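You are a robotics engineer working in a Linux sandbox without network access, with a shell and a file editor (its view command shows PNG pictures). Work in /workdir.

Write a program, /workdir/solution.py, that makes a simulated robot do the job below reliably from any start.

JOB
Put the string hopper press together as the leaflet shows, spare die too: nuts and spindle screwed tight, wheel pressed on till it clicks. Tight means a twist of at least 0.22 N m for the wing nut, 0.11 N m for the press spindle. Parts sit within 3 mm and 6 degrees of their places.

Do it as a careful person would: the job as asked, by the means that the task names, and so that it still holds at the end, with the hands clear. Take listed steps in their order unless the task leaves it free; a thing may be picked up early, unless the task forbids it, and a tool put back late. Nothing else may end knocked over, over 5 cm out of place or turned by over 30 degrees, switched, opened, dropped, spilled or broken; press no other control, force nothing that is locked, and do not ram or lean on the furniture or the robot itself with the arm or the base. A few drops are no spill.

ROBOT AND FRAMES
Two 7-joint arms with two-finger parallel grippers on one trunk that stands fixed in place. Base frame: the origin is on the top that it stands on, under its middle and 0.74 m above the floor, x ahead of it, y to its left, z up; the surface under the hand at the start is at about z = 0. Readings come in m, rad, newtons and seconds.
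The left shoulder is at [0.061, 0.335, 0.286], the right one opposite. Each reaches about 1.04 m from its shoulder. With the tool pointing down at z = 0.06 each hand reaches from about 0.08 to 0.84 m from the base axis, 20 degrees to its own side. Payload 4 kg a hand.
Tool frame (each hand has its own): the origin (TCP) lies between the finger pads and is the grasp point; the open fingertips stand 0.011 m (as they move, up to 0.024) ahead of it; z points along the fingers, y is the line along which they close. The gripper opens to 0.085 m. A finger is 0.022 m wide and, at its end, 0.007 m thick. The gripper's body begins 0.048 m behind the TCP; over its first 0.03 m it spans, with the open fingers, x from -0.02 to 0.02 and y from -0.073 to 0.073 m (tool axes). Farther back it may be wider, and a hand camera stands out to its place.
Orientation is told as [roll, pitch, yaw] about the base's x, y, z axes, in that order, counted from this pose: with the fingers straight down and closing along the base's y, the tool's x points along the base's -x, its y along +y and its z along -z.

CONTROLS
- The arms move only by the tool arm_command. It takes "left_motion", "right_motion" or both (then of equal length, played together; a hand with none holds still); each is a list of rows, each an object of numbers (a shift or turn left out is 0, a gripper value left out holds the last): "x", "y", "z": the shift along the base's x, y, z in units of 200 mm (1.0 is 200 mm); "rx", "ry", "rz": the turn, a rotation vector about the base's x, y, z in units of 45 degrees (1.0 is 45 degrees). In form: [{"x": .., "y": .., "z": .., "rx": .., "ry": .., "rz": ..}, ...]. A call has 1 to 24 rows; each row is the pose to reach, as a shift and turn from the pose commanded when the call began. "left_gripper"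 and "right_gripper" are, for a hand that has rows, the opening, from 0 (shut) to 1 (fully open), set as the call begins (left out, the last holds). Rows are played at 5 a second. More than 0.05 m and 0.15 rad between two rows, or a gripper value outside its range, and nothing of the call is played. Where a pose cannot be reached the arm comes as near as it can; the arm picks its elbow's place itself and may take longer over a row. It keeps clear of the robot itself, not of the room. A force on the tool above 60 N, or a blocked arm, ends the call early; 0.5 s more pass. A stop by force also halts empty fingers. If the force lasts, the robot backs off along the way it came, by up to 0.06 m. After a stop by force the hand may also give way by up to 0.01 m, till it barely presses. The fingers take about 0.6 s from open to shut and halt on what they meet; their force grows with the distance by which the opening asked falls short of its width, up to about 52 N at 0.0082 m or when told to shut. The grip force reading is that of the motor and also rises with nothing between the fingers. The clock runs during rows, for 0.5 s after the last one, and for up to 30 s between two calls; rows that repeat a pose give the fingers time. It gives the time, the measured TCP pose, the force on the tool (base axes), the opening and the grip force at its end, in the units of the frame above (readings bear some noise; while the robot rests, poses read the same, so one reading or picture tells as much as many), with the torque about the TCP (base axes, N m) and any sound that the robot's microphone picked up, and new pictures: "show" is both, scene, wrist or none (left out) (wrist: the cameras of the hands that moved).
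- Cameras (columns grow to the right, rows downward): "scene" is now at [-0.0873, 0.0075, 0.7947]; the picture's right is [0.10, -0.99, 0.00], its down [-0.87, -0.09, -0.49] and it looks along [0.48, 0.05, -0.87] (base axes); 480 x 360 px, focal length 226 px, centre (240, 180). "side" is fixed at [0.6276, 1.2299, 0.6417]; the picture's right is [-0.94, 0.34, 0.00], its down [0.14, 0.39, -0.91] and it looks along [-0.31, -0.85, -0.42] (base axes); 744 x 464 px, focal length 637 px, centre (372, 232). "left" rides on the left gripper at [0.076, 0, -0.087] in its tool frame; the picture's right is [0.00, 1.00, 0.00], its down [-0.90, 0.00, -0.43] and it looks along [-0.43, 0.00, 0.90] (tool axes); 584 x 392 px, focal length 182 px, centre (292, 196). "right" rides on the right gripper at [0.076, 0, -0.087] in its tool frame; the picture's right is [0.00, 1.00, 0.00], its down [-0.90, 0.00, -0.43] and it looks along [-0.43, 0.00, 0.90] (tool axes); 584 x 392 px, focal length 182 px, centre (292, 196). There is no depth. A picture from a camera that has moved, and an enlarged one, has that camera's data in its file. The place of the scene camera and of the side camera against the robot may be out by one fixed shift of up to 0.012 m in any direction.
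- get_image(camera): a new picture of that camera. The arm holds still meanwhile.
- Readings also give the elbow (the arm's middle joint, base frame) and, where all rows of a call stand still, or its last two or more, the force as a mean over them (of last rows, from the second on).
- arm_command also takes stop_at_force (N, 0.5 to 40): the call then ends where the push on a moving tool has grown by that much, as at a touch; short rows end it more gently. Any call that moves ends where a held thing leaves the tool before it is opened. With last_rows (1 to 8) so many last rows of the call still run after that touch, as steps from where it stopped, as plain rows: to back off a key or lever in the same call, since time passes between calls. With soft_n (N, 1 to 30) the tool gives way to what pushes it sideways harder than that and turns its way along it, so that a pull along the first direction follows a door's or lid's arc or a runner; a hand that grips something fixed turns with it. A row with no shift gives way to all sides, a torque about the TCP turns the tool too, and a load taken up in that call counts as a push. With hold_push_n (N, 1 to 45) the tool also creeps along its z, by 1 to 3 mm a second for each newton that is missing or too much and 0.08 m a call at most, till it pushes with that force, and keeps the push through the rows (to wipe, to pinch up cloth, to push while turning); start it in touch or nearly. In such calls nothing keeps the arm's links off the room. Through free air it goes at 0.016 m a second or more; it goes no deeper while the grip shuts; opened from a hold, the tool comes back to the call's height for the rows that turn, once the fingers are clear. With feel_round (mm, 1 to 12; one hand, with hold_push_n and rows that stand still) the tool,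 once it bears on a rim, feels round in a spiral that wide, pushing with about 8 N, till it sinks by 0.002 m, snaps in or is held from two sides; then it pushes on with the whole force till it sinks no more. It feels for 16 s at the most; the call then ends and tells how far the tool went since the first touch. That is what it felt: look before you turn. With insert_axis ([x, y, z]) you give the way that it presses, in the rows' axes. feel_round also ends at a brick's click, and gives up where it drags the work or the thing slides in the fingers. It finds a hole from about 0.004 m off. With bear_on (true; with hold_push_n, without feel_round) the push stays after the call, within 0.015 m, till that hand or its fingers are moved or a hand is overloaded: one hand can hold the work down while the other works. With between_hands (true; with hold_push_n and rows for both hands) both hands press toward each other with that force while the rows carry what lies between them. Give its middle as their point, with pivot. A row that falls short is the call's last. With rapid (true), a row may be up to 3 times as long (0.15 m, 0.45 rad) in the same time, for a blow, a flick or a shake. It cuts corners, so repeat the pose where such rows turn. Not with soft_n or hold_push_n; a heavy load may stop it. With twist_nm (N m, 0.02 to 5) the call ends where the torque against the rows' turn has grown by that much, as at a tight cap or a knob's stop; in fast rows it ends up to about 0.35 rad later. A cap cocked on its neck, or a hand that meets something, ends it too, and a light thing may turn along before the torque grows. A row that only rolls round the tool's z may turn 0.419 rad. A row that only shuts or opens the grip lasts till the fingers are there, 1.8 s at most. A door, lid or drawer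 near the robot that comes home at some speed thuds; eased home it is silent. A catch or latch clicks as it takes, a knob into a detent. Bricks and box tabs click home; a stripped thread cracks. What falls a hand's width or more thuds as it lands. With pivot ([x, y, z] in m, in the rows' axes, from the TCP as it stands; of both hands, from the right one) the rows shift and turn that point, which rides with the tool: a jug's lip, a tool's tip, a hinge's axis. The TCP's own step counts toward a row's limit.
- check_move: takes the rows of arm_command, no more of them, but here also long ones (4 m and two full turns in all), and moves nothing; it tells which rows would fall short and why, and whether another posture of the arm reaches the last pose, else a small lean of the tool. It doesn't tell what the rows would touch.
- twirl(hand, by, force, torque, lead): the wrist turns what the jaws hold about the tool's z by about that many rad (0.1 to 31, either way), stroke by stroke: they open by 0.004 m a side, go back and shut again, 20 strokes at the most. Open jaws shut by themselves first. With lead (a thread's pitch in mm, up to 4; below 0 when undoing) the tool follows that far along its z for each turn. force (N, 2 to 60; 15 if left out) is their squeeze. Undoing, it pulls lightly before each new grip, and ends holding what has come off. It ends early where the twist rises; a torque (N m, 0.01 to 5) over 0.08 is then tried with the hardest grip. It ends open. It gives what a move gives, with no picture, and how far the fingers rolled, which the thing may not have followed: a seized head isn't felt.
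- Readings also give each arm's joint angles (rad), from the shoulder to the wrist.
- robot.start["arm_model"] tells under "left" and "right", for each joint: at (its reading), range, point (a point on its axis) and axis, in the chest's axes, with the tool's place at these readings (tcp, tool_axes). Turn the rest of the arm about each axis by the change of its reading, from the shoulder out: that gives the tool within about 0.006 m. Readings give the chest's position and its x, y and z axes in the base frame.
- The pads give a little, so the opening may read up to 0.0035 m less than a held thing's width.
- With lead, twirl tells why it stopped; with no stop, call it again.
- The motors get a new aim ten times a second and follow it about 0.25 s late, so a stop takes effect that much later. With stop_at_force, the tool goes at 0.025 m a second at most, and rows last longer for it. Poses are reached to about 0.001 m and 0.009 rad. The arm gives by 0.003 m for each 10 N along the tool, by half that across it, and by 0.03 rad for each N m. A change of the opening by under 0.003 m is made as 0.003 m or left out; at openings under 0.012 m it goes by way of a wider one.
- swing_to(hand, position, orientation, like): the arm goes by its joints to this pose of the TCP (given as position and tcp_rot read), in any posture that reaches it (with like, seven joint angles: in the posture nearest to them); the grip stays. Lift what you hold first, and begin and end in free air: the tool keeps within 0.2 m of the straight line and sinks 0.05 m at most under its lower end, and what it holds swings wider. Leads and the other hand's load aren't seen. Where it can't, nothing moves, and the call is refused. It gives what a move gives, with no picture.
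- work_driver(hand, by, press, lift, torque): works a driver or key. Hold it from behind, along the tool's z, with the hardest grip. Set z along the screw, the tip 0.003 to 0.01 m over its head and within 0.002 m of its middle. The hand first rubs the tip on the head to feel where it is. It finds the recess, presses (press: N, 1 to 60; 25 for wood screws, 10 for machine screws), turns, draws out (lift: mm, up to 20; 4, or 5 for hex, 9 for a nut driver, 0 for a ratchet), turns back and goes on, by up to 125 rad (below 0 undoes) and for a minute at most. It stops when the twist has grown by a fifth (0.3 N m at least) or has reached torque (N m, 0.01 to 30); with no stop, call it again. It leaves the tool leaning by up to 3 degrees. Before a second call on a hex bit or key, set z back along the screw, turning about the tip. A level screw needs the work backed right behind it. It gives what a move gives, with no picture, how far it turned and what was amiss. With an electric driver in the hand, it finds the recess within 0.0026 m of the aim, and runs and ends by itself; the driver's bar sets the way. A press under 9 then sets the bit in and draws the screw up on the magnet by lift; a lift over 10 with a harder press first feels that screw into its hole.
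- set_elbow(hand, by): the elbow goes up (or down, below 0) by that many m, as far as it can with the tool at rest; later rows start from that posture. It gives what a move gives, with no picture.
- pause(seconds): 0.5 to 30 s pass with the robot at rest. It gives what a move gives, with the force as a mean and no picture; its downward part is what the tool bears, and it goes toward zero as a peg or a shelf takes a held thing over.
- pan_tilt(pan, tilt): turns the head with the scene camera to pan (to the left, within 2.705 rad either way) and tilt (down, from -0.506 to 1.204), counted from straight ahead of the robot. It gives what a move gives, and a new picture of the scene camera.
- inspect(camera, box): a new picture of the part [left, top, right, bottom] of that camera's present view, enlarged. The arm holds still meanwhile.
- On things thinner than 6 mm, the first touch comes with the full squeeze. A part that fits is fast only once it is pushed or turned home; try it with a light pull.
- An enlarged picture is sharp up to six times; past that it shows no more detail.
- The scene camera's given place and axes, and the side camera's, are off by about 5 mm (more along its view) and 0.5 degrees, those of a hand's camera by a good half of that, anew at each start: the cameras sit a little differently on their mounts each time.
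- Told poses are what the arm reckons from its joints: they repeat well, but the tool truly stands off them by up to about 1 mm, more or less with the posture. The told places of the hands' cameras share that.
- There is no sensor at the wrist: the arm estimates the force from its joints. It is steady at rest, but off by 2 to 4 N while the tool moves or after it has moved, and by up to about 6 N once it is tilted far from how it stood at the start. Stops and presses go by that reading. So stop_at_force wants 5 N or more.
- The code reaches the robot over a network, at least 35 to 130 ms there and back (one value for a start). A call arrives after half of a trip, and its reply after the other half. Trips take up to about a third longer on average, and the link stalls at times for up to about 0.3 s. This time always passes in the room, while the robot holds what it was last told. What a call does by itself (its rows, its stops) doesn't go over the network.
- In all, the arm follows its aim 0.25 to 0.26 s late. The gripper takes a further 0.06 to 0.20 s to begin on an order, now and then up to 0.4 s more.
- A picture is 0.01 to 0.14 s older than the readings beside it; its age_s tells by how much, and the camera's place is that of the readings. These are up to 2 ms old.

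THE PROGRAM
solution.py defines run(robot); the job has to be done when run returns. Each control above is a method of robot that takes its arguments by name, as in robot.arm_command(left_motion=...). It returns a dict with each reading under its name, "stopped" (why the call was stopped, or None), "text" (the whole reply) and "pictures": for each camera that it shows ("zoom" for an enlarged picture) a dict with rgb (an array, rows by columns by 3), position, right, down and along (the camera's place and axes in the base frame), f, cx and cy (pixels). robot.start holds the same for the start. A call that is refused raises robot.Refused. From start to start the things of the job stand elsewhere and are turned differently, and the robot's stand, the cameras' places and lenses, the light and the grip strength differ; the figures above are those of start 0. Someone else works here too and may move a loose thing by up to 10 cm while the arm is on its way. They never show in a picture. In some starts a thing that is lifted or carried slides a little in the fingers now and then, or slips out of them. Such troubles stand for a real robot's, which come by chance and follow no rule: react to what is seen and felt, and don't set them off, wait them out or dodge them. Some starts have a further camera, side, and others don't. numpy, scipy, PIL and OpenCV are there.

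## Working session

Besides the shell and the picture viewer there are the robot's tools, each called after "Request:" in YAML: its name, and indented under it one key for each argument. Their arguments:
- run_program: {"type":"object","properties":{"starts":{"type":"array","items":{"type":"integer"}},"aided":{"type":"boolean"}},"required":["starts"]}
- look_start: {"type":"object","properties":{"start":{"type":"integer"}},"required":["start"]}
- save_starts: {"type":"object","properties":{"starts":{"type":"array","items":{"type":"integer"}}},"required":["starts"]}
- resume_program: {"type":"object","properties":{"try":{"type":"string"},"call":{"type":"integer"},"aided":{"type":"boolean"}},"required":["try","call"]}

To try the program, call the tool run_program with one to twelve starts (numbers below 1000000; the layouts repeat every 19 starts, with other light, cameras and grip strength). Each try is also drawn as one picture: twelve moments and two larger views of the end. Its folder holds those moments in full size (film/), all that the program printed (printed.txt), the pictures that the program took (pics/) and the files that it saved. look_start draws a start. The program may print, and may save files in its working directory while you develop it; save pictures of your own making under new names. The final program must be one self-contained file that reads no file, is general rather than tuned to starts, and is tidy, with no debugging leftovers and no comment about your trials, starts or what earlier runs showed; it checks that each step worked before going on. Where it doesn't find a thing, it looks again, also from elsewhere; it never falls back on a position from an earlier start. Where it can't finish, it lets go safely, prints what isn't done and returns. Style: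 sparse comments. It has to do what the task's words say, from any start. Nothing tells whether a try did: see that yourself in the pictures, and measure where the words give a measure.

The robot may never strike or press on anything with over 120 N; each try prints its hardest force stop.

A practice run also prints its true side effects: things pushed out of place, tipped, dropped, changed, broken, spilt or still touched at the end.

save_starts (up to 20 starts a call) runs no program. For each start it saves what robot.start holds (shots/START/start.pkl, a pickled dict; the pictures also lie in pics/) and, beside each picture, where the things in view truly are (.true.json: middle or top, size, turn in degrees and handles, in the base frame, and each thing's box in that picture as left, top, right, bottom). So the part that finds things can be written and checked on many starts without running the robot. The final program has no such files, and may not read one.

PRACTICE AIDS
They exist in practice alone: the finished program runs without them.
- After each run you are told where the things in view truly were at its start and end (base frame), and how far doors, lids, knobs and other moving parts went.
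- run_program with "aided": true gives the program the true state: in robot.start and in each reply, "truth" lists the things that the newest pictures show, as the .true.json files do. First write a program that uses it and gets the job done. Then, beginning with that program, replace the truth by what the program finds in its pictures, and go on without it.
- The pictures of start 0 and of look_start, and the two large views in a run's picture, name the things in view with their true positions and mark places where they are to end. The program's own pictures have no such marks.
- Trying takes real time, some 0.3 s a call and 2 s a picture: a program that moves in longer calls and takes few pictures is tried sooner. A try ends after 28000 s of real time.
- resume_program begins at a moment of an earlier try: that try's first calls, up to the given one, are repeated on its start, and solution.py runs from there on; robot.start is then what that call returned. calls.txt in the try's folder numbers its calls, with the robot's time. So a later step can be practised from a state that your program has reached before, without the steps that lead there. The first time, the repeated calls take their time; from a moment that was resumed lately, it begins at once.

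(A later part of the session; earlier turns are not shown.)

View /workdir/pics/a.png

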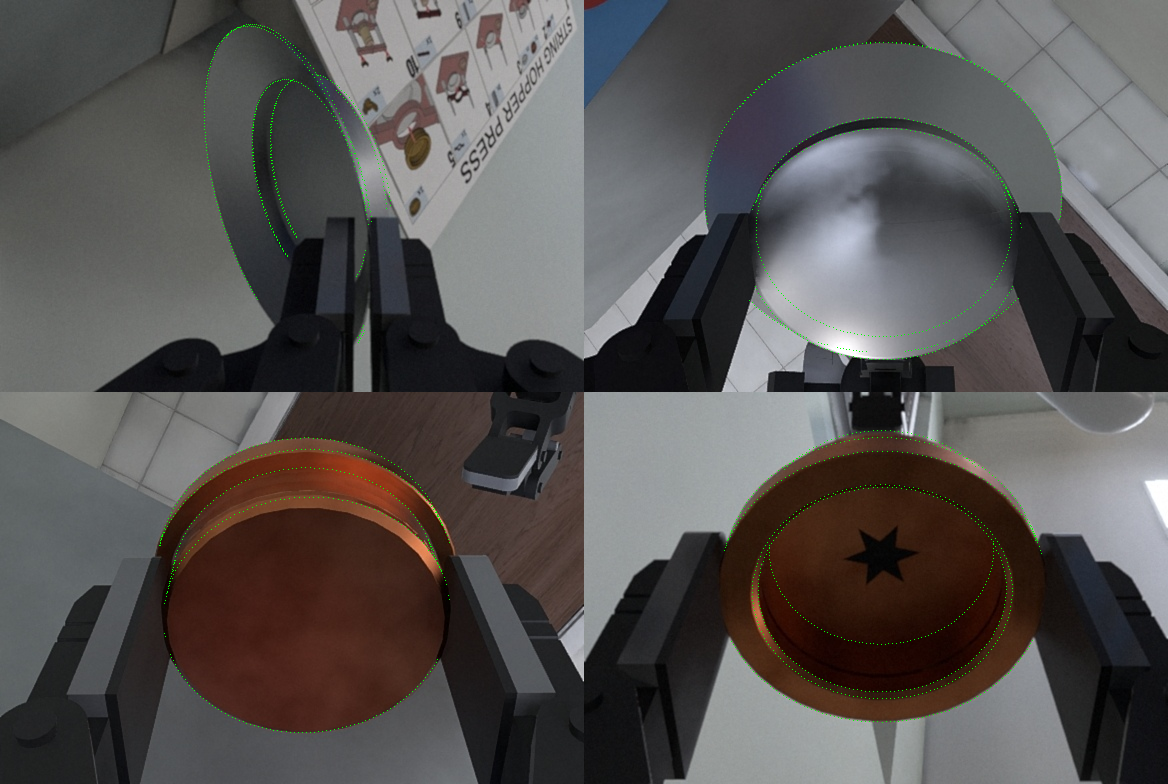

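```bash
cd /workdir; wc -l dev/src/*.py; cat dev/src/70_handling.py
```

```text
   114 dev/src/00_head.py
   250 dev/src/10_shapes.py
   161 dev/src/20_body.py
   279 dev/src/30_motion.py
   207 dev/src/40_vision.py
   177 dev/src/45_search.py
   168 dev/src/50_grips.py
   154 dev/src/60_cell.py
   163 dev/src/65_planning.py
   225 dev/src/70_handling.py
    92 dev/src/75_fastening.py
   155 dev/src/80_job.py
  2145 total


# ---------------------------------------------------------------- handling

def nearest(poses, T):
    """The pose that is turned least from T."""
    return poses[np.einsum("nij,ij->n", poses[:, :3, :3], T[:3, :3]).argmax()]


def sight_loose(arm, part):
    seen = refine(part, [arm.look(part.points, 0.012)], arm.cell.obstacles(part))
    if seen.score < 0.35 or norm(seen.thing.middle - part.middle) > 0.012:
        raise Astray(part, "is not where it was seen")
    part.pose = seen.thing.pose


def sight_held(arm, views):
    """Measure how the part lies between the fingers."""
    part, T = arm.held, arm.tool
    about_pads = T[:3, :3], part.middle - carry(T, 0.014 * Z)
    seen = fit(part, views, spread((2, 0.7, 2), (1, 3, 1), *about_pads), reach=6 * MM)
    if seen.score < SURE:
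        wide = fit(part, views, spread((5, 1, 5), (4, 10, 4), *about_pads), reach=0.018, rounds=4)
        seen = wide if wide.score > seen.score + 0.03 else seen
    if seen.score < 0.3:
        raise Astray(part, "is not in the hand")
    part.pose = seen.thing.pose
    arm.grip = inverse(arm.tool) @ part.pose


def sight_stand(arm, views, shift):
    """Fit the stand, and with it all that is on it, to the views."""
    cell = arm.cell
    others = cell.obstacles(cell.stand) + ([arm.held] if arm.held else [])
    level = Thing(STAND, shifted(cell.stand.pose, (MAT_TOP - cell.stand.pose[2, 3]) * Z))
    seen = fit(level, views, spread((shift, shift, 0.6), (0, 0, shift / 3)), others, reach=(2 + 1.5 * shift) * MM)
    if seen.count > 60 and seen.score < 0.25:
        raise Astray(cell.stand, "is not where it was seen")
    if seen.count > 100:
        cell.move_stand(seen.thing.pose)


def grasp(arm, grip, goal):
    """Shut the fingers on the part with the tool at goal; whether they met it."""
    arm.settle(goal)
    arm.jaws(0)
    if not max(grip.width - 0.005, 0.002) < arm.opening < grip.width + 0.0035:
        return False
    arm.grip = inverse(arm.tool) @ goal @ inverse(grip.shut)
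    return True


def take(plan):
    part, arm, goal, grip = plan.part, plan.arm, plan.pick, plan.grip
    arm.cell.tried[arm, grip] += 1
    arm.jaws(plan.opening)
    arm.cell.swing(arm, plan.posture, backed(goal, STANDOFF))
    for back in (0.02, 0):
        sight_loose(arm, part)
        goal = nearest(part.pose @ part.shape.alike(720) @ grip.pose, goal)
        if clearance(arm.cell.obstacles(part), goal, plan.opening) < -1.2 * MM:
            raise Setback(f"the {part.shape.name} needs another grip as it now lies")
        arm.check(arm.move(backed(goal, back), stop_at_force=9))
    if not grasp(arm, grip, goal):
        arm.jaws(plan.opening)
        raise Astray(part, "was not caught by the fingers")
    arm.cell.loose.remove(part)
    arm.held, arm.rested = part, part.pose[:3, :3]
    arm.check(arm.step(LIFT * Z))
    sight_held(arm, [arm.look(part.points)])


def hand_over(giver, meeting):
    cell, part, taker, grip = giver.cell, giver.held, giver.other, meeting.grip
    cell.swing(giver, meeting.postures[0], meeting.poses[0])
    sight_held(giver, [giver.look(part.points)])
    goal = nearest(part.pose @ part.shape.alike(720) @ grip.pose, meeting.poses[1])
    taker.jaws(grip.width + 0.014)
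    cell.busy.add(taker)
    taker.swing(meeting.postures[1], backed(goal, APART))
    idle, width = taker, grip.width
    try:
        taker.check(taker.move(backed(goal, 0.03)))
        taker.check(taker.move(goal, stop_at_force=9))
        if not grasp(taker, grip, goal):
            raise Setback(f"the other hand missed the {part.shape.name}")
        giver.held, taker.held, taker.rested = None, part, np.eye(3)
        idle, width = giver, giver.opening
    finally:
        idle.jaws(release_opening(width + 0.002))
        idle.move(backed(idle.tool, APART))
    sight_held(taker, [taker.look(part.points)])


def stroke_to(arm, place):
    """The best stroke (see best_stroke) with which the arm can set what it holds in the place, or None."""
    strokes, costs = place_strokes(arm.held.shape, inverse(arm.grip), arm.opening, place, arm.cell.obstacles(), held=True)
    return best_stroke(arm, strokes, costs, arm.joints)


def lookouts(arm, T):
    """Tool poses near T that show more of the stand than T does, the best first."""
    cell = arm.cell
    offsets = [r * heading(a) + 0.015 * Z for r in (0.05, 0.09) for a in np.arange(8) * np.pi / 4]
    poses = [shifted(T, offset) for offset in offsets]
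    gains = np.array([arm.share_seen(pose, cell.stand.points) for pose in poses]) - arm.share_seen(T, cell.stand.points)
    gains[gap_to(cell.obstacles(), carry_balls(np.array(poses), arm.balls)) < 0.015] = 0
    return [poses[i] for i in np.argsort(-gains)[:5] if gains[i] > 0.15]


def go_over(arm, place):
    """Swing the held part to high above its place; the seat that it is to take, and the height to let it go at."""
    cell, part = arm.cell, arm.held
    _, stroke, posture = stroke_to(arm, place)
    first, end = stroke[0], stroke[1] @ arm.grip
    for pose in lookouts(arm, first) if place.on_stand else ():
        if (other := arm.posture(np.r_[[pose], stroke])) is not None:
            first, posture = pose, other
            break
    cell.swing(arm, posture, first)
    if place.on_stand:
        sight_stand(arm, [arm.look(cell.stand.points)], 2)
    seat = nearest(place.seats(part.shape, 720), end)
    return seat, max(end[2, 3] - seat[2, 3], 0)


def bring(arm, place):
    """Hold the part just over its place; the tool pose at which it is to be let go."""
    cell, part = arm.cell, arm.held
    seat, early = go_over(arm, place)

    def aim(height):
        return shifted(nearest(place.seats(part.shape, 720), seat), height * Z) @ inverse(arm.grip)

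    arm.check(arm.move(aim(place.top)))
    if place.top > place.rise + HOVER + 2 * MM:
        arm.check(arm.move(aim(place.rise + HOVER), stop_at_force=9))
    for _ in range(3):
        view = arm.look(np.r_[part.points, part.points - (HOVER + 0.01) * Z])
        sight_held(arm, [view])
        if place.on_stand:
            sight_stand(arm, [arm.look(cell.stand.points), view], 0.8)
        if place.host.shape not in (MAT, STAND):
            seen = fit(place.host, [view], spread((0.8, 0.8, 0.3), 0), cell.obstacles(place.host) + [part], reach=3 * MM)
            if seen.score > 0.35 and seen.count > 60:
                place.host.pose = seen.thing.pose
        before = part.points
        arm.settle(aim(place.rise + HOVER))
        if norm(part.points - before).max() < 3 * MM:
            break
    return aim(early)


def lower(arm, end):
    """Push the part down to where it is let go, feeling round for the hole if it catches on a rim."""
    for _ in range(3):
        arm.step((end[2, 3] - arm.tool[2, 3] - 1 * MM) * Z, stop_at_force=10)
        if arm.tool[2, 3] < end[2, 3] + 2.5 * MM:
            return
        arm.command([{}], hold_push_n=10, feel_round=4, insert_axis=[0, 0, -1])
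    raise Setback(f"the {arm.held.shape.name} does not go down into its place")


def withdraw(arm):
    arm.check(arm.move(backed(arm.tool, STANDOFF), stop_at_force=12))


def let_go(arm, width):
    arm.held = None
    arm.jaws(release_opening(width + 0.002))
    withdraw(arm)


def put(arm, place):
    """Set the held part in its place; it is loose until it has been checked."""
    part, width = arm.held, arm.opening
    end = bring(arm, place)
    seat = nearest(place.seats(part.shape, 720), part.pose)
    try:
        lower(arm, end)
    except Astray:
        pass  # What slips out this low may well have dropped into its place.
    part.pose = seat
    arm.cell.loose.append(part)
    let_go(arm, width)


def set_down(arm):
    """Put what the arm holds on the mat, if it can be as it lay before; at worst, on whatever is below."""
    cell, part = arm.cell, arm.held
    places = (Place(cell.mat, spot, slack=0.02, attitude=attitude)
              for attitude in (arm.rested, DOWN @ arm.grip[:3, :3]) for spot in free_spots(cell, part, cell.obstacles()))
    if best := next(filter(None, (stroke_to(arm, place) for place in places)), None):
        cell.swing(arm, best[2], best[1][0])
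    arm.step(-part.points[:, 2].min() * Z, stop_at_force=7)
    cell.loose.append(part)
    let_go(arm, arm.opening)


def hover(cell, part, opening):
    """Bring the handier hand, pointing down, over a part on the stand; the arm."""
    top = part.pose[:3, 3] + part.shape.height * Z
    high = np.r_[top[:2], max(top[2] + STANDOFF, OVER_POSTS + 0.04)]
    strokes = np.array([[frame(p, turn(a * Z) @ DOWN) for p in (high, high - STANDOFF * Z)] for a in np.arange(24) * np.pi / 12])
    costs = 10 * (0.04 - gap_to(cell.obstacles(), carry_balls(strokes[:, 0], hand_balls(opening))))
    options = [(best, arm) for arm in cell.arms if (best := best_stroke(arm, strokes, costs, arm.joints))]
    if not options:
        raise Setback(f"the {part.shape.name} is out of reach")
    (_, stroke, posture), arm = min(options, key=lambda o: o[0][0])
    arm.jaws(opening)
    cell.swing(arm, posture, stroke[0])
    return arm


def sight_upright(arm, part, tilt):
    """Fit a part that stands on the press about where it is believed to be; a nut may have turned."""
    view, others = arm.look(part.points, 0.012), arm.cell.obstacles(part)
    freedom = spread((1.5, 1.5, 1.2), (tilt, tilt, {NUT: 8, WHEEL: 4}.get(part.shape, 0)))
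    guesses = [Thing(part.shape, part.pose @ spin(a * DEG)) for a in (range(0, 180, 20) if part.shape is NUT else [0])]
    return max((fit(guess, [view], freedom, others) for guess in guesses), key=lambda f: f.score)


def sits_right(arm, part, least_score):
    seen = sight_upright(arm, part, 2)
    return seen.score > least_score and norm(seen.thing.middle - part.middle) < 2.8 * MM and angle_between(seen.thing.axis, Z) < 4 * DEG
```

```bash
cd /workdir; cat dev/src/00_head.py dev/src/50_grips.py dev/src/65_planning.py
```

```text
"""Assembles the string hopper press in the order of its leaflet.

Parts are found and measured by fitting models of their shapes to the edges in
the hand cameras' pictures. Grips and arm postures are chosen against the same
models, and every step is checked by sight or by feel before the next begins.
"""
import re
from collections import Counter
from dataclasses import dataclass
from functools import cache, cached_property

import cv2
import numpy as np
from scipy import ndimage
from scipy.optimize import least_squares
from scipy.sparse.csgraph import dijkstra
from scipy.spatial.distance import cdist
from scipy.spatial.transform import Rotation

MM = 1e-3
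DEG = np.pi / 180
X, Y, Z = np.eye(3)
DOWN = np.diag([-1.0, 1.0, -1.0])
HANDS = ("left", "right")


class Setback(Exception):
    """An attempt did not work out and may be tried afresh."""


class Refusal(Setback):
    """The robot did not take a call."""


class Astray(Setback):
    """A thing is not where it was believed to be."""

    def __init__(self, thing, why):
        super().__init__(f"the {thing.shape.name} {why}")
        self.thing = thing


class Missing(Setback):
    """No part of a shape is known to lie anywhere."""

    def __init__(self, shape):
        super().__init__(f"the {shape.name} was not found")


# ---------------------------------------------------------------- geometry

def norm(v):
    return np.sqrt(np.einsum("...i,...i", v, v))


def unit(v):
    return v / np.maximum(norm(v), 1e-12)[..., None]


def turn(rotvec):
    return Rotation.from_rotvec(rotvec).as_matrix()


def rotvec(R):
    return Rotation.from_matrix(R).as_rotvec()


def frame(p=(0, 0, 0), R=np.eye(3)):
    T = np.eye(4)
    T[:3, :3], T[:3, 3] = R, p
    return T


def spin(angle):
    return frame(R=turn(angle * Z))


def inverse(T):
    return np.linalg.inv(T)


def carry(T, points):
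    return points @ np.swapaxes(T[..., :3, :3], -1, -2) + (T[:3, 3] if T.ndim == 2 else T[..., None, :3, 3])


def shifted(T, offset):
    T = T.copy()
    T[..., :3, 3] += offset
    return T


def twisted(T, twist, about):
    R = turn(twist[3:])
    return frame(about + twist[:3] - R @ about, R) @ T


def swing_between(a, b):
    """The least rotation that takes direction a to direction b."""
    axis = np.cross(a, b)
    return turn(unit(axis) * np.arctan2(norm(axis), a @ b))


def angle_between(a, b):
    return np.arctan2(norm(np.cross(a, b)), (a * b).sum(-1))


def heading(angle):
    return np.array([np.cos(angle), np.sin(angle), 0.0])


def along(a, b, step):
    n = max(1, int(round(norm(b - a) / step)))
    return a + (np.arange(n)[:, None] + 0.5) / n * (b - a)



# ------------------------------------------------------------------- grips

STANDOFF = 0.06
LIFT = 0.06
HOVER = 0.012
OVER_POSTS = 0.215


@dataclass(eq=False)
class Grip:
    """The tool's pose in a part's frame before and after the fingers shut, and the part's width there."""
    pose: np.ndarray
    shut: np.ndarray
    width: float
    cost: float


@dataclass(eq=False)
class Place:
    """A seat at offset on its host. The part is free rise above it, and may be let go from slack above it."""
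    host: Thing
    offset: np.ndarray
    rise: float = 0.0
    slack: float = 0.0
    attitude: np.ndarray = None
    arc: float = 2 * np.pi

    @property
    def pose(self):
        return self.host.pose @ self.offset

    def seats(self, shape, steps):
        """The poses in which the shape may end here."""
        n = 2 if shape in (BRACKET, BRIDGE) and self.host.shape is STAND else steps
        angles = wrap(2 * np.pi * np.arange(n) / n)
        part = Thing.about(shape, np.zeros(3), np.eye(3) if self.attitude is None else self.attitude)
        spins = np.array([spin(a) for a in angles[np.abs(angles) <= self.arc / 2]])
        seats = self.pose @ spins @ shifted(part.pose, -part.points[:, 2].min() * Z)
        return seats if self.attitude is None else np.r_[seats, seats @ spin(np.pi)]

    @property
    def on_stand(self):
        return self.host.shape not in (MAT, SOCKET)

    @property
    def top(self):
        """The height above the seat from which the way leads straight down."""
        return max(self.rise + HOVER, OVER_POSTS - self.pose[2, 3] if self.on_stand else LIFT)


def pinches(centre, width, depths, tilts=(0,), azimuth=0, leans=(0, 0), cost=0.0):
    """Grips whose fingertips reach past centre by each depth; a positive tilt has the camera on top."""
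    for tilt in tilts:
        axes = [turn(azimuth * DEG * Z) @ turn(lean * DEG * X) @ DOWN @ turn(tilt * DEG * Y) for lean in leans]
        for rank, depth in enumerate(depths):
            poses = [frame(np.array(centre) * MM - (fingertip(width * MM) - depth * MM) * R[:, 2], R) for R in axes]
            yield Grip(*poses, width * MM, cost + 0.25 * rank + abs(tilt) * (0.006 if tilt > 0 else 0.014))


TILTS = range(-70, 91, 10)
DIE_GRIPS = [*pinches((0, 0, 15), 59, (7, 4), range(-45, 46, 15))]
LYING_NUT_GRIPS = [
    *pinches((0, 0, 16), 41.6, (5, 3.5), range(-130, 131, 10), azimuth=90, cost=1.5),
    *(g for centre, width, depths, lean, lean_most, cost in (
        ((16.9, 0, 19.2), 12, (6, 5, 3.5), 33.5, 30, 0.0),  # one wing
        ((0, 0, 10.7), 21.4, (5, 4), 90, 20, 0.2),  # foot of the hub against the wings
        ((0, 0, 6), 12, (-3.2,), 90, 0, 1.0),  # ends of the hub, above the wings
        ((-3.1, 0, 13), 35.4, (5, 3.5, 2), 40, 40, 1.0))  # cornerwise
      for side in (90, -90) for over in (lean, lean + 180)
      for g in pinches(centre, width, depths, range(side - lean_most, side + lean_most + 1, 10), 90, (over, over), cost))]
GRIPS = {
    DISH: [g for side in (1, -1) for lean, cost in ((56, 0), (52, 0.3), (48, 0.7), (42, 1.4))
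           for g in pinches((0, 44 * side, 14.2), 3, (5, 3), (0, -20, 20), leans=(-lean * side, -56 * side), cost=cost)],
    STAR_DIE: DIE_GRIPS,
    NOODLE_DIE: DIE_GRIPS,
    SHORT_SPACER: [*pinches((0, 0, 27), 22, (8, 4), TILTS), *pinches((0, 0, 20), 22, (8, 4), TILTS, cost=0.1)],
    LONG_SPACER: [*pinches((0, 0, 62), 22, (10, 5), TILTS), *pinches((0, 0, 45), 22, (8, 4), TILTS, cost=0.1)],
    BRACKET: [g for a in (45, -45, 38, -38, 52, -52) for g in pinches((0, 0, 6), 72, (8, 6), (0, 15), azimuth=a)],
    BARREL: [*pinches((0, 0, 46), 50.7, (12, 7), TILTS), *pinches((0, 0, 36), 50.7, (10, 6), TILTS, cost=0.1)],
    PISTON: [*pinches((0, 0, 43), 50.8, (9, 5.5), TILTS)],
    BRIDGE: [*pinches((0, 0, 8), 29.8, (9, 6), (0, 15, 30, -15))],
    NUT: [*pinches((0, 0, 6), 17.8, (4.5,)), *LYING_NUT_GRIPS],
    SPINDLE: [*pinches((0, 0, 44), 29.8, (8, 5), TILTS)],
    WHEEL: [g for a in (0, 22.5) for g in (*pinches((0, 0, 7), 56, (5.5, 3), (0, 15, -15), a),
                                           *pinches((0, 0, 10.5), 56, (4, 2.5), (30, 45, -30, -45), a, cost=0.3))]}

FROM_BELOW, ENDWISE = dict(leans=(180, 180), cost=2), dict(azimuth=90, leans=(90, 90), cost=2)
SIDEWAYS = dict(tilts=(-135, -115, -90, -65, -45, 45, 65, 90, 115, 135), cost=2)
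SPARE_DIE_GRIPS = [*pinches((0, 0, 6), 51.8, (4, 2), (0, -15, 15), **FROM_BELOW), *pinches((0, 0, 15), 59, (7,), **SIDEWAYS)]
SPARE_GRIPS = {  # for parts that lie upside down, on edge or close against something
    DISH: [*pinches((0, 0, 3.6), 68.8, (2.5,), **FROM_BELOW)],
    STAR_DIE: SPARE_DIE_GRIPS,
    NOODLE_DIE: SPARE_DIE_GRIPS,
    SHORT_SPACER: [*pinches((0, 0, 20), 40, (6, 2), **ENDWISE), *pinches((0, 0, 35), 22, (6, 3), **SIDEWAYS)],
    LONG_SPACER: [*pinches((0, 0, 40), 80, (6, 2), **ENDWISE), *pinches((0, 0, 73), 22, (6, 3), **SIDEWAYS)],
    BRACKET: [g for x in (50, 60) for g in pinches((x, 0, 8), 21.6, (5, 3), (0, 25, -25), cost=2)],
    BRIDGE: [g for x in (28, 42, 55) for g in pinches((x, 0, 10), 19.6, (6, 3), (0, 25, -25), cost=2)],
    BARREL: [*pinches((0, 0, 26), 50.7, (10, 5), range(-60, 61, 20), **FROM_BELOW), *pinches((21, 0, 31), 62, (10,), **ENDWISE)],
    PISTON: [*pinches((0, 0, 16), 35.4, (8, 4), range(-90, 91, 30), **FROM_BELOW), *pinches((0, 0, 25.7), 51.5, (4,), **ENDWISE)],
    SPINDLE: [*pinches((0, 0, 20), 8.4, (5, 3), **SIDEWAYS), *pinches((0, 0, 32), 64, (7, 4), **ENDWISE)],
    WHEEL: [g for a in (0, 22.5) for g in (*pinches((0, 0, 7), 56, (5, 2), range(-30, 31, 15), a, **FROM_BELOW),
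                                           *pinches((0, 0, 7), 56, (6,), azimuth=a, **SIDEWAYS))]}


def backed(T, distance):
    return shifted(T, -distance * T[..., :3, 2])


def clearance(things, poses, opening):
    return gap_to(things, carry_balls(poses, wary_hand(opening)), 0.008)


def crowding(gap):
    return np.where(gap > 0, 60 * (0.008 - gap), np.inf)


def pick_strokes(part, grip, opening, others):
    """The ways to take the part with this grip: tool poses from standoff to lifted, and their costs."""
    T = part.pose @ part.shape.alike() @ grip.pose
    slant = abs(grip.pose[2, 1]) if part.shape is DISH else 0
    T = T[(T[:, 2, 2] < 0.05) & (np.abs(T[:, 2, 1]) < slant + 0.45)]
    cost = 2 * np.abs(np.abs(T[:, 2, 1]) - slant)
    for way, gape in ((lambda T: [T], grip.width), (lambda T: [backed(T, d) for d in (0, 0.015, 0.035, STANDOFF)], opening),
                      (lambda T: [shifted(T, h * Z) for h in (0.02, 0.04, LIFT)], grip.width)):
        if len(T):
            cost = cost + crowding(clearance(others, np.array(way(T)), gape).min(0)) / 2
            T, cost = T[np.isfinite(cost)], cost[np.isfinite(cost)]
    return np.stack([backed(T, STANDOFF), T, shifted(T, LIFT * Z)], 1), cost


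def release_opening(width):
    return min(width + 0.009, FULL_OPENING)


def place_strokes(shape, pose, width, place, others, held=False):
    """The ways to set a part down with the tool at pose in its frame: top, end and retreat, and their costs.

    Some room is kept in reserve until the part is held, as it never lies in the fingers quite as planned.
    """
    seats = place.seats(shape, 72 if held else 24) @ pose
    seats = seats[(seats[:, 2, 2] < 0.05 + 0.1 * held) & ((np.abs(seats[:, 2, 1]) < 0.45 + 0.1 * held) | place.on_stand | (shape is DISH))]
    strokes, costs, top = [], [], place.top
    for share, reserve in ((0, 0), (0.3, 0), (0.6, 0), (1, 0), (1, MM))[:5 if held else 3 if place.slack else 1]:
        early = share * place.slack
        T, cost = shifted(seats, early * Z), np.full(len(seats), share + 2 * bool(reserve), float)
        for way, gape in ((lambda T: [backed(T, d) for d in (0, 0.015, 0.035, STANDOFF)], release_opening(width)),
                          (lambda T: [shifted(T, h * Z) for h in np.arange(0, top - early + 0.012, 0.012)], width)):
            fine = np.isfinite(cost)
            if fine.any():
                cost[fine] += crowding(clearance(others, np.array(way(T[fine])), gape).min(0) + reserve) / 2
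        fine = np.isfinite(cost)
        strokes.append(np.stack([shifted(seats, top * Z), T, backed(T, STANDOFF)], 1)[fine])
        costs.append(cost[fine])
        seats = seats[~fine]
    return np.concatenate(strokes), np.concatenate(costs)


def best_stroke(arm, strokes, costs, start):
    """The cheapest stroke that the arm can follow: its cost, poses and first posture, or None."""
    if len(strokes):
        total = costs + arm.rate(strokes, start)[0]
        for i in np.argsort(total)[:6]:
            posture = arm.posture(strokes[i], start) if np.isfinite(total[i]) else None
            if posture is not None:
                return total[i], strokes[i], posture
    return None


# ---------------------------------------------------------------- planning

APART = 0.15


@dataclass
class Plan:
    """How to take a part, and where it goes next."""
    cost: float
    part: Thing
    goal: Place
    arm: Arm
    grip: Grip
    opening: float
    pick: np.ndarray
    posture: np.ndarray


@dataclass
class Meeting:
    """The grip with which the other hand takes a part over; tool poses and first postures of giver and taker."""
    grip: Grip
    poses: np.ndarray
    postures: list


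def free_spots(cell, part, others):
    """Spots on the mat where the part could be set down, the best first."""
    grid = np.array([(x, y, 0) for x in np.arange(-0.13, 0.131, 0.02) for y in np.arange(-0.4, 0.401, 0.02)])
    grid = grid[(np.abs(grid[:, :2]) < MAT.box[1, :2] - part.shape.radius).all(1)]
    spots = carry(cell.mat.pose, grid)
    room = np.min([t.distance(spots + 0.012 * Z) for t in others if t is not cell.mat], 0) - part.shape.radius
    elbow_room = gap_to(others, np.c_[spots + 0.17 * Z, 0 * room][:, None], 0.17)
    merit = np.minimum(room, 0.07) + 0.5 * elbow_room - 0.06 * norm(spots - part.middle)
    merit[(room < 0.012) | (norm(spots - part.middle) < 0.03)] = -np.inf
    offsets = []
    while len(offsets) < 4 and np.isfinite(merit.max()):
        offsets.append(frame(grid[merit.argmax()]))
        merit[norm(grid - grid[merit.argmax()]) < 0.08] = -np.inf
    return offsets


def beside_holder(shape, holder, width, grip):
    """Tool poses in a part's frame, the best first, for a grip on it while another hand holds it from holder."""
    def stroke(width, spare):
        return np.r_[wary_hand(width), wary_hand(width + spare)]

    T = shape.alike() @ grip.pose
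    T = T[T[:, :3, 2] @ holder[:3, 2] < 0.1]
    held, coming = carry_balls(holder, stroke(width, 0.011)), stroke(grip.width, 0.014)
    gaps = np.array([(cdist(carry(t, coming[:, :3]), held[:, :3]) - coming[:, 3:] - held[:, 3]).min() for t in T])
    return T[np.argsort(-gaps)[:(gaps > 3 * MM).sum()]]


class Errand:
    """The search for moves that take a part to its place: directly, by way of rests on the mat, or by a change of hands."""

    def __init__(self, cell, part, place):
        self.cell, self.part, self.shape, self.place, self.others = cell, part, part.shape, place, cell.obstacles(part)
        self.takes, self.puts, self.move, self.passing = map(cache, (self.takes, self.puts, self.move, self.passing))

    def takes(self, thing):
        """Rough cost, arm, grip, opening, strokes and their costs for each way to take the thing, the best first."""
        ways = []
        for grip in GRIPS[self.shape] + SPARE_GRIPS.get(self.shape, []):
            for spare in (0.018, 0.009):
                opening = min(grip.width + spare, FULL_OPENING)
                strokes, costs = pick_strokes(thing, grip, opening, self.others)
                if len(strokes):
                    for arm in self.cell.arms:
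                        total = costs + grip.cost + 0.3 * (spare < 0.01) + 1.5 * self.cell.tried[arm, grip]
                        ways.append(((total + arm.rate(strokes, arm.joints)[0]).min(), arm, grip, opening, strokes, total))
                    break
        return sorted((w for w in ways if np.isfinite(w[0])), key=lambda w: w[0])

    def puts(self, grip, goal):
        """Rough cost for each arm, strokes and their costs to set the part down at the goal with that grip."""
        strokes, costs = place_strokes(self.shape, grip.shut, grip.width, goal, self.others)
        return {a: (costs + a.rate(strokes)[0]).min() if len(costs) else np.inf for a in self.cell.arms}, strokes, costs

    def move(self, thing, goal):
        """The best plan to take the thing and set it at the goal with one grip, or None."""
        options = [(cost + self.puts(grip, goal)[0][arm], arm, grip, *way) for cost, arm, grip, *way in self.takes(thing)]
        plans = []
        for cost, arm, grip, opening, strokes, costs in sorted(options, key=lambda o: o[0])[:30]:
            pick = np.isfinite(cost) and len(plans) < 5 and best_stroke(arm, strokes, costs, arm.joints)
            put = pick and best_stroke(arm, *self.puts(grip, goal)[1:], pick[2])
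            if put:
                plans.append(Plan(pick[0] + put[0], thing, goal, arm, grip, opening, pick[1][1], pick[2]))
        return min(plans, key=lambda p: p.cost, default=None)

    def passing(self, thing):
        """A plan to take the thing so that the other hand can take it over and set it in place, or None."""
        for _, arm, grip, opening, strokes, costs in self.takes(thing)[:16]:
            pick = best_stroke(arm, strokes, costs, arm.joints)
            if pick and self.meeting(arm, grip.shut, grip.width, pick[2]):
                return Plan(pick[0], thing, self.place, arm, grip, opening, pick[1][1], pick[2])
        return None

    def meeting(self, giver, holder, width, start):
        """How the other hand can take over a part that is held from holder, in its frame, or None."""
        taker, chances = giver.other, 4
        costs = {g: g.cost + self.puts(g, self.place)[0][taker] for g in GRIPS[self.shape]}
        for grip in sorted((g for g in costs if np.isfinite(costs[g])), key=costs.get):
            poses = beside_holder(self.shape, holder, width, grip)
            if chances and len(poses) and best_stroke(taker, *self.puts(grip, self.place)[1:], None):
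                chances -= 1
                if found := self.rendezvous(giver, np.array([holder, poses[0]]), start):
                    return Meeting(grip, *found)
        return None

    def rendezvous(self, giver, poses, start):
        """Where in free air two hands at these poses in the part's frame can meet: tool poses and postures, or None."""
        arms, rng = (giver, giver.other), np.random.default_rng(0)
        T = np.array([frame(p, R) for p, R in zip(rng.uniform((0.22, -0.3, 0.12), (0.5, 0.3, 0.42), (2500, 3)),
                                                  Rotation.random(2500, rng).as_matrix())])[:, None] @ poses
        T = T[(T[:, :, 2, 2] < 0.3).all(1)]
        strokes = np.stack([np.stack([T[:, 0], backed(T[:, 0], APART)], 1), np.stack([backed(T[:, 1], APART), T[:, 1]], 1)], 1)
        strokes = strokes[gap_to(self.others, carry_balls(strokes, COARSE_HAND)).min((1, 2)) > 0.03]
        at = strokes[:, 0, 0, :3, 3]
        costs = 4 * at[:, 2] + 15 * np.maximum(0.2 - norm((at - self.cell.stand.middle)[:, :2]), 0)
        costs += giver.rate(strokes[:, 0], start)[0] + giver.other.rate(strokes[:, 1])[0]
        for i in np.argsort(costs)[:min(12, np.isfinite(costs).sum())]:
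            postures = [giver.posture(strokes[i, 0], start), giver.other.posture(strokes[i, 1])]
            if all(q is not None for q in postures):
                met = strokes[i, (0, 1), (0, 1)]
                a, b = (arm.body(arm.links.follow(q[None], pose)[0])[1][0] for arm, q, pose in zip(arms, postures, met))
                if min(ball_gap(a[:16], b), ball_gap(b[:16], a)) > 0.06:
                    return met, postures
        return None

    @cached_property
    def rests(self):
        """Where the part may wait for a new grip, each with the part as it would lie there; upright if it can be."""
        mat, spots = self.cell.mat, free_spots(self.cell, self.part, self.others)
        goals = [Place(self.cell.socket, frame(0.5 * MM * Z), 0.021, 0.004)] if self.shape is SPINDLE else [Place(mat, s) for s in spots]
        if self.shape in ROLLERS:
            lying = turn(90 * DEG * (X if self.shape is NUT else Y))
            goals += [Place(mat, s @ spin(a), attitude=lying, arc=35 * DEG) for s in spots for a in np.arange(8) * np.pi / 4]
        elif self.part.axis[2] < -0.7:
            goals += [Place(mat, s, attitude=DOWN) for s in spots]
        return [(goal, Thing(self.shape, goal.seats(self.shape, 1)[0])) for goal in goals]

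    def plan(self, thing, rests, passing):
        """The first move of a way to the place with so many rests and, if passing, a change of hands; or None."""
        if not rests:
            return self.passing(thing) if passing else self.move(thing, self.place)
        for goal, resting in self.rests if self.takes(thing) else ():
            if self.move(thing, goal) and self.plan(resting, rests - 1, passing):
                return self.move(thing, goal)
        return None


def choose_plan(cell, shape, place):
    errands = [Errand(cell, part, place) for part in cell.loose if part.shape is shape]
    if not errands:
        raise Missing(shape)
    for rests, passing in ((0, False), (1, False), (0, True), (2, False), (1, True)):
        if plans := [p for e in errands if (p := e.plan(e.part, rests, passing))]:
            return min(plans, key=lambda p: p.cost)
    raise Astray(errands[0].part, "cannot be taken where it lies")
```

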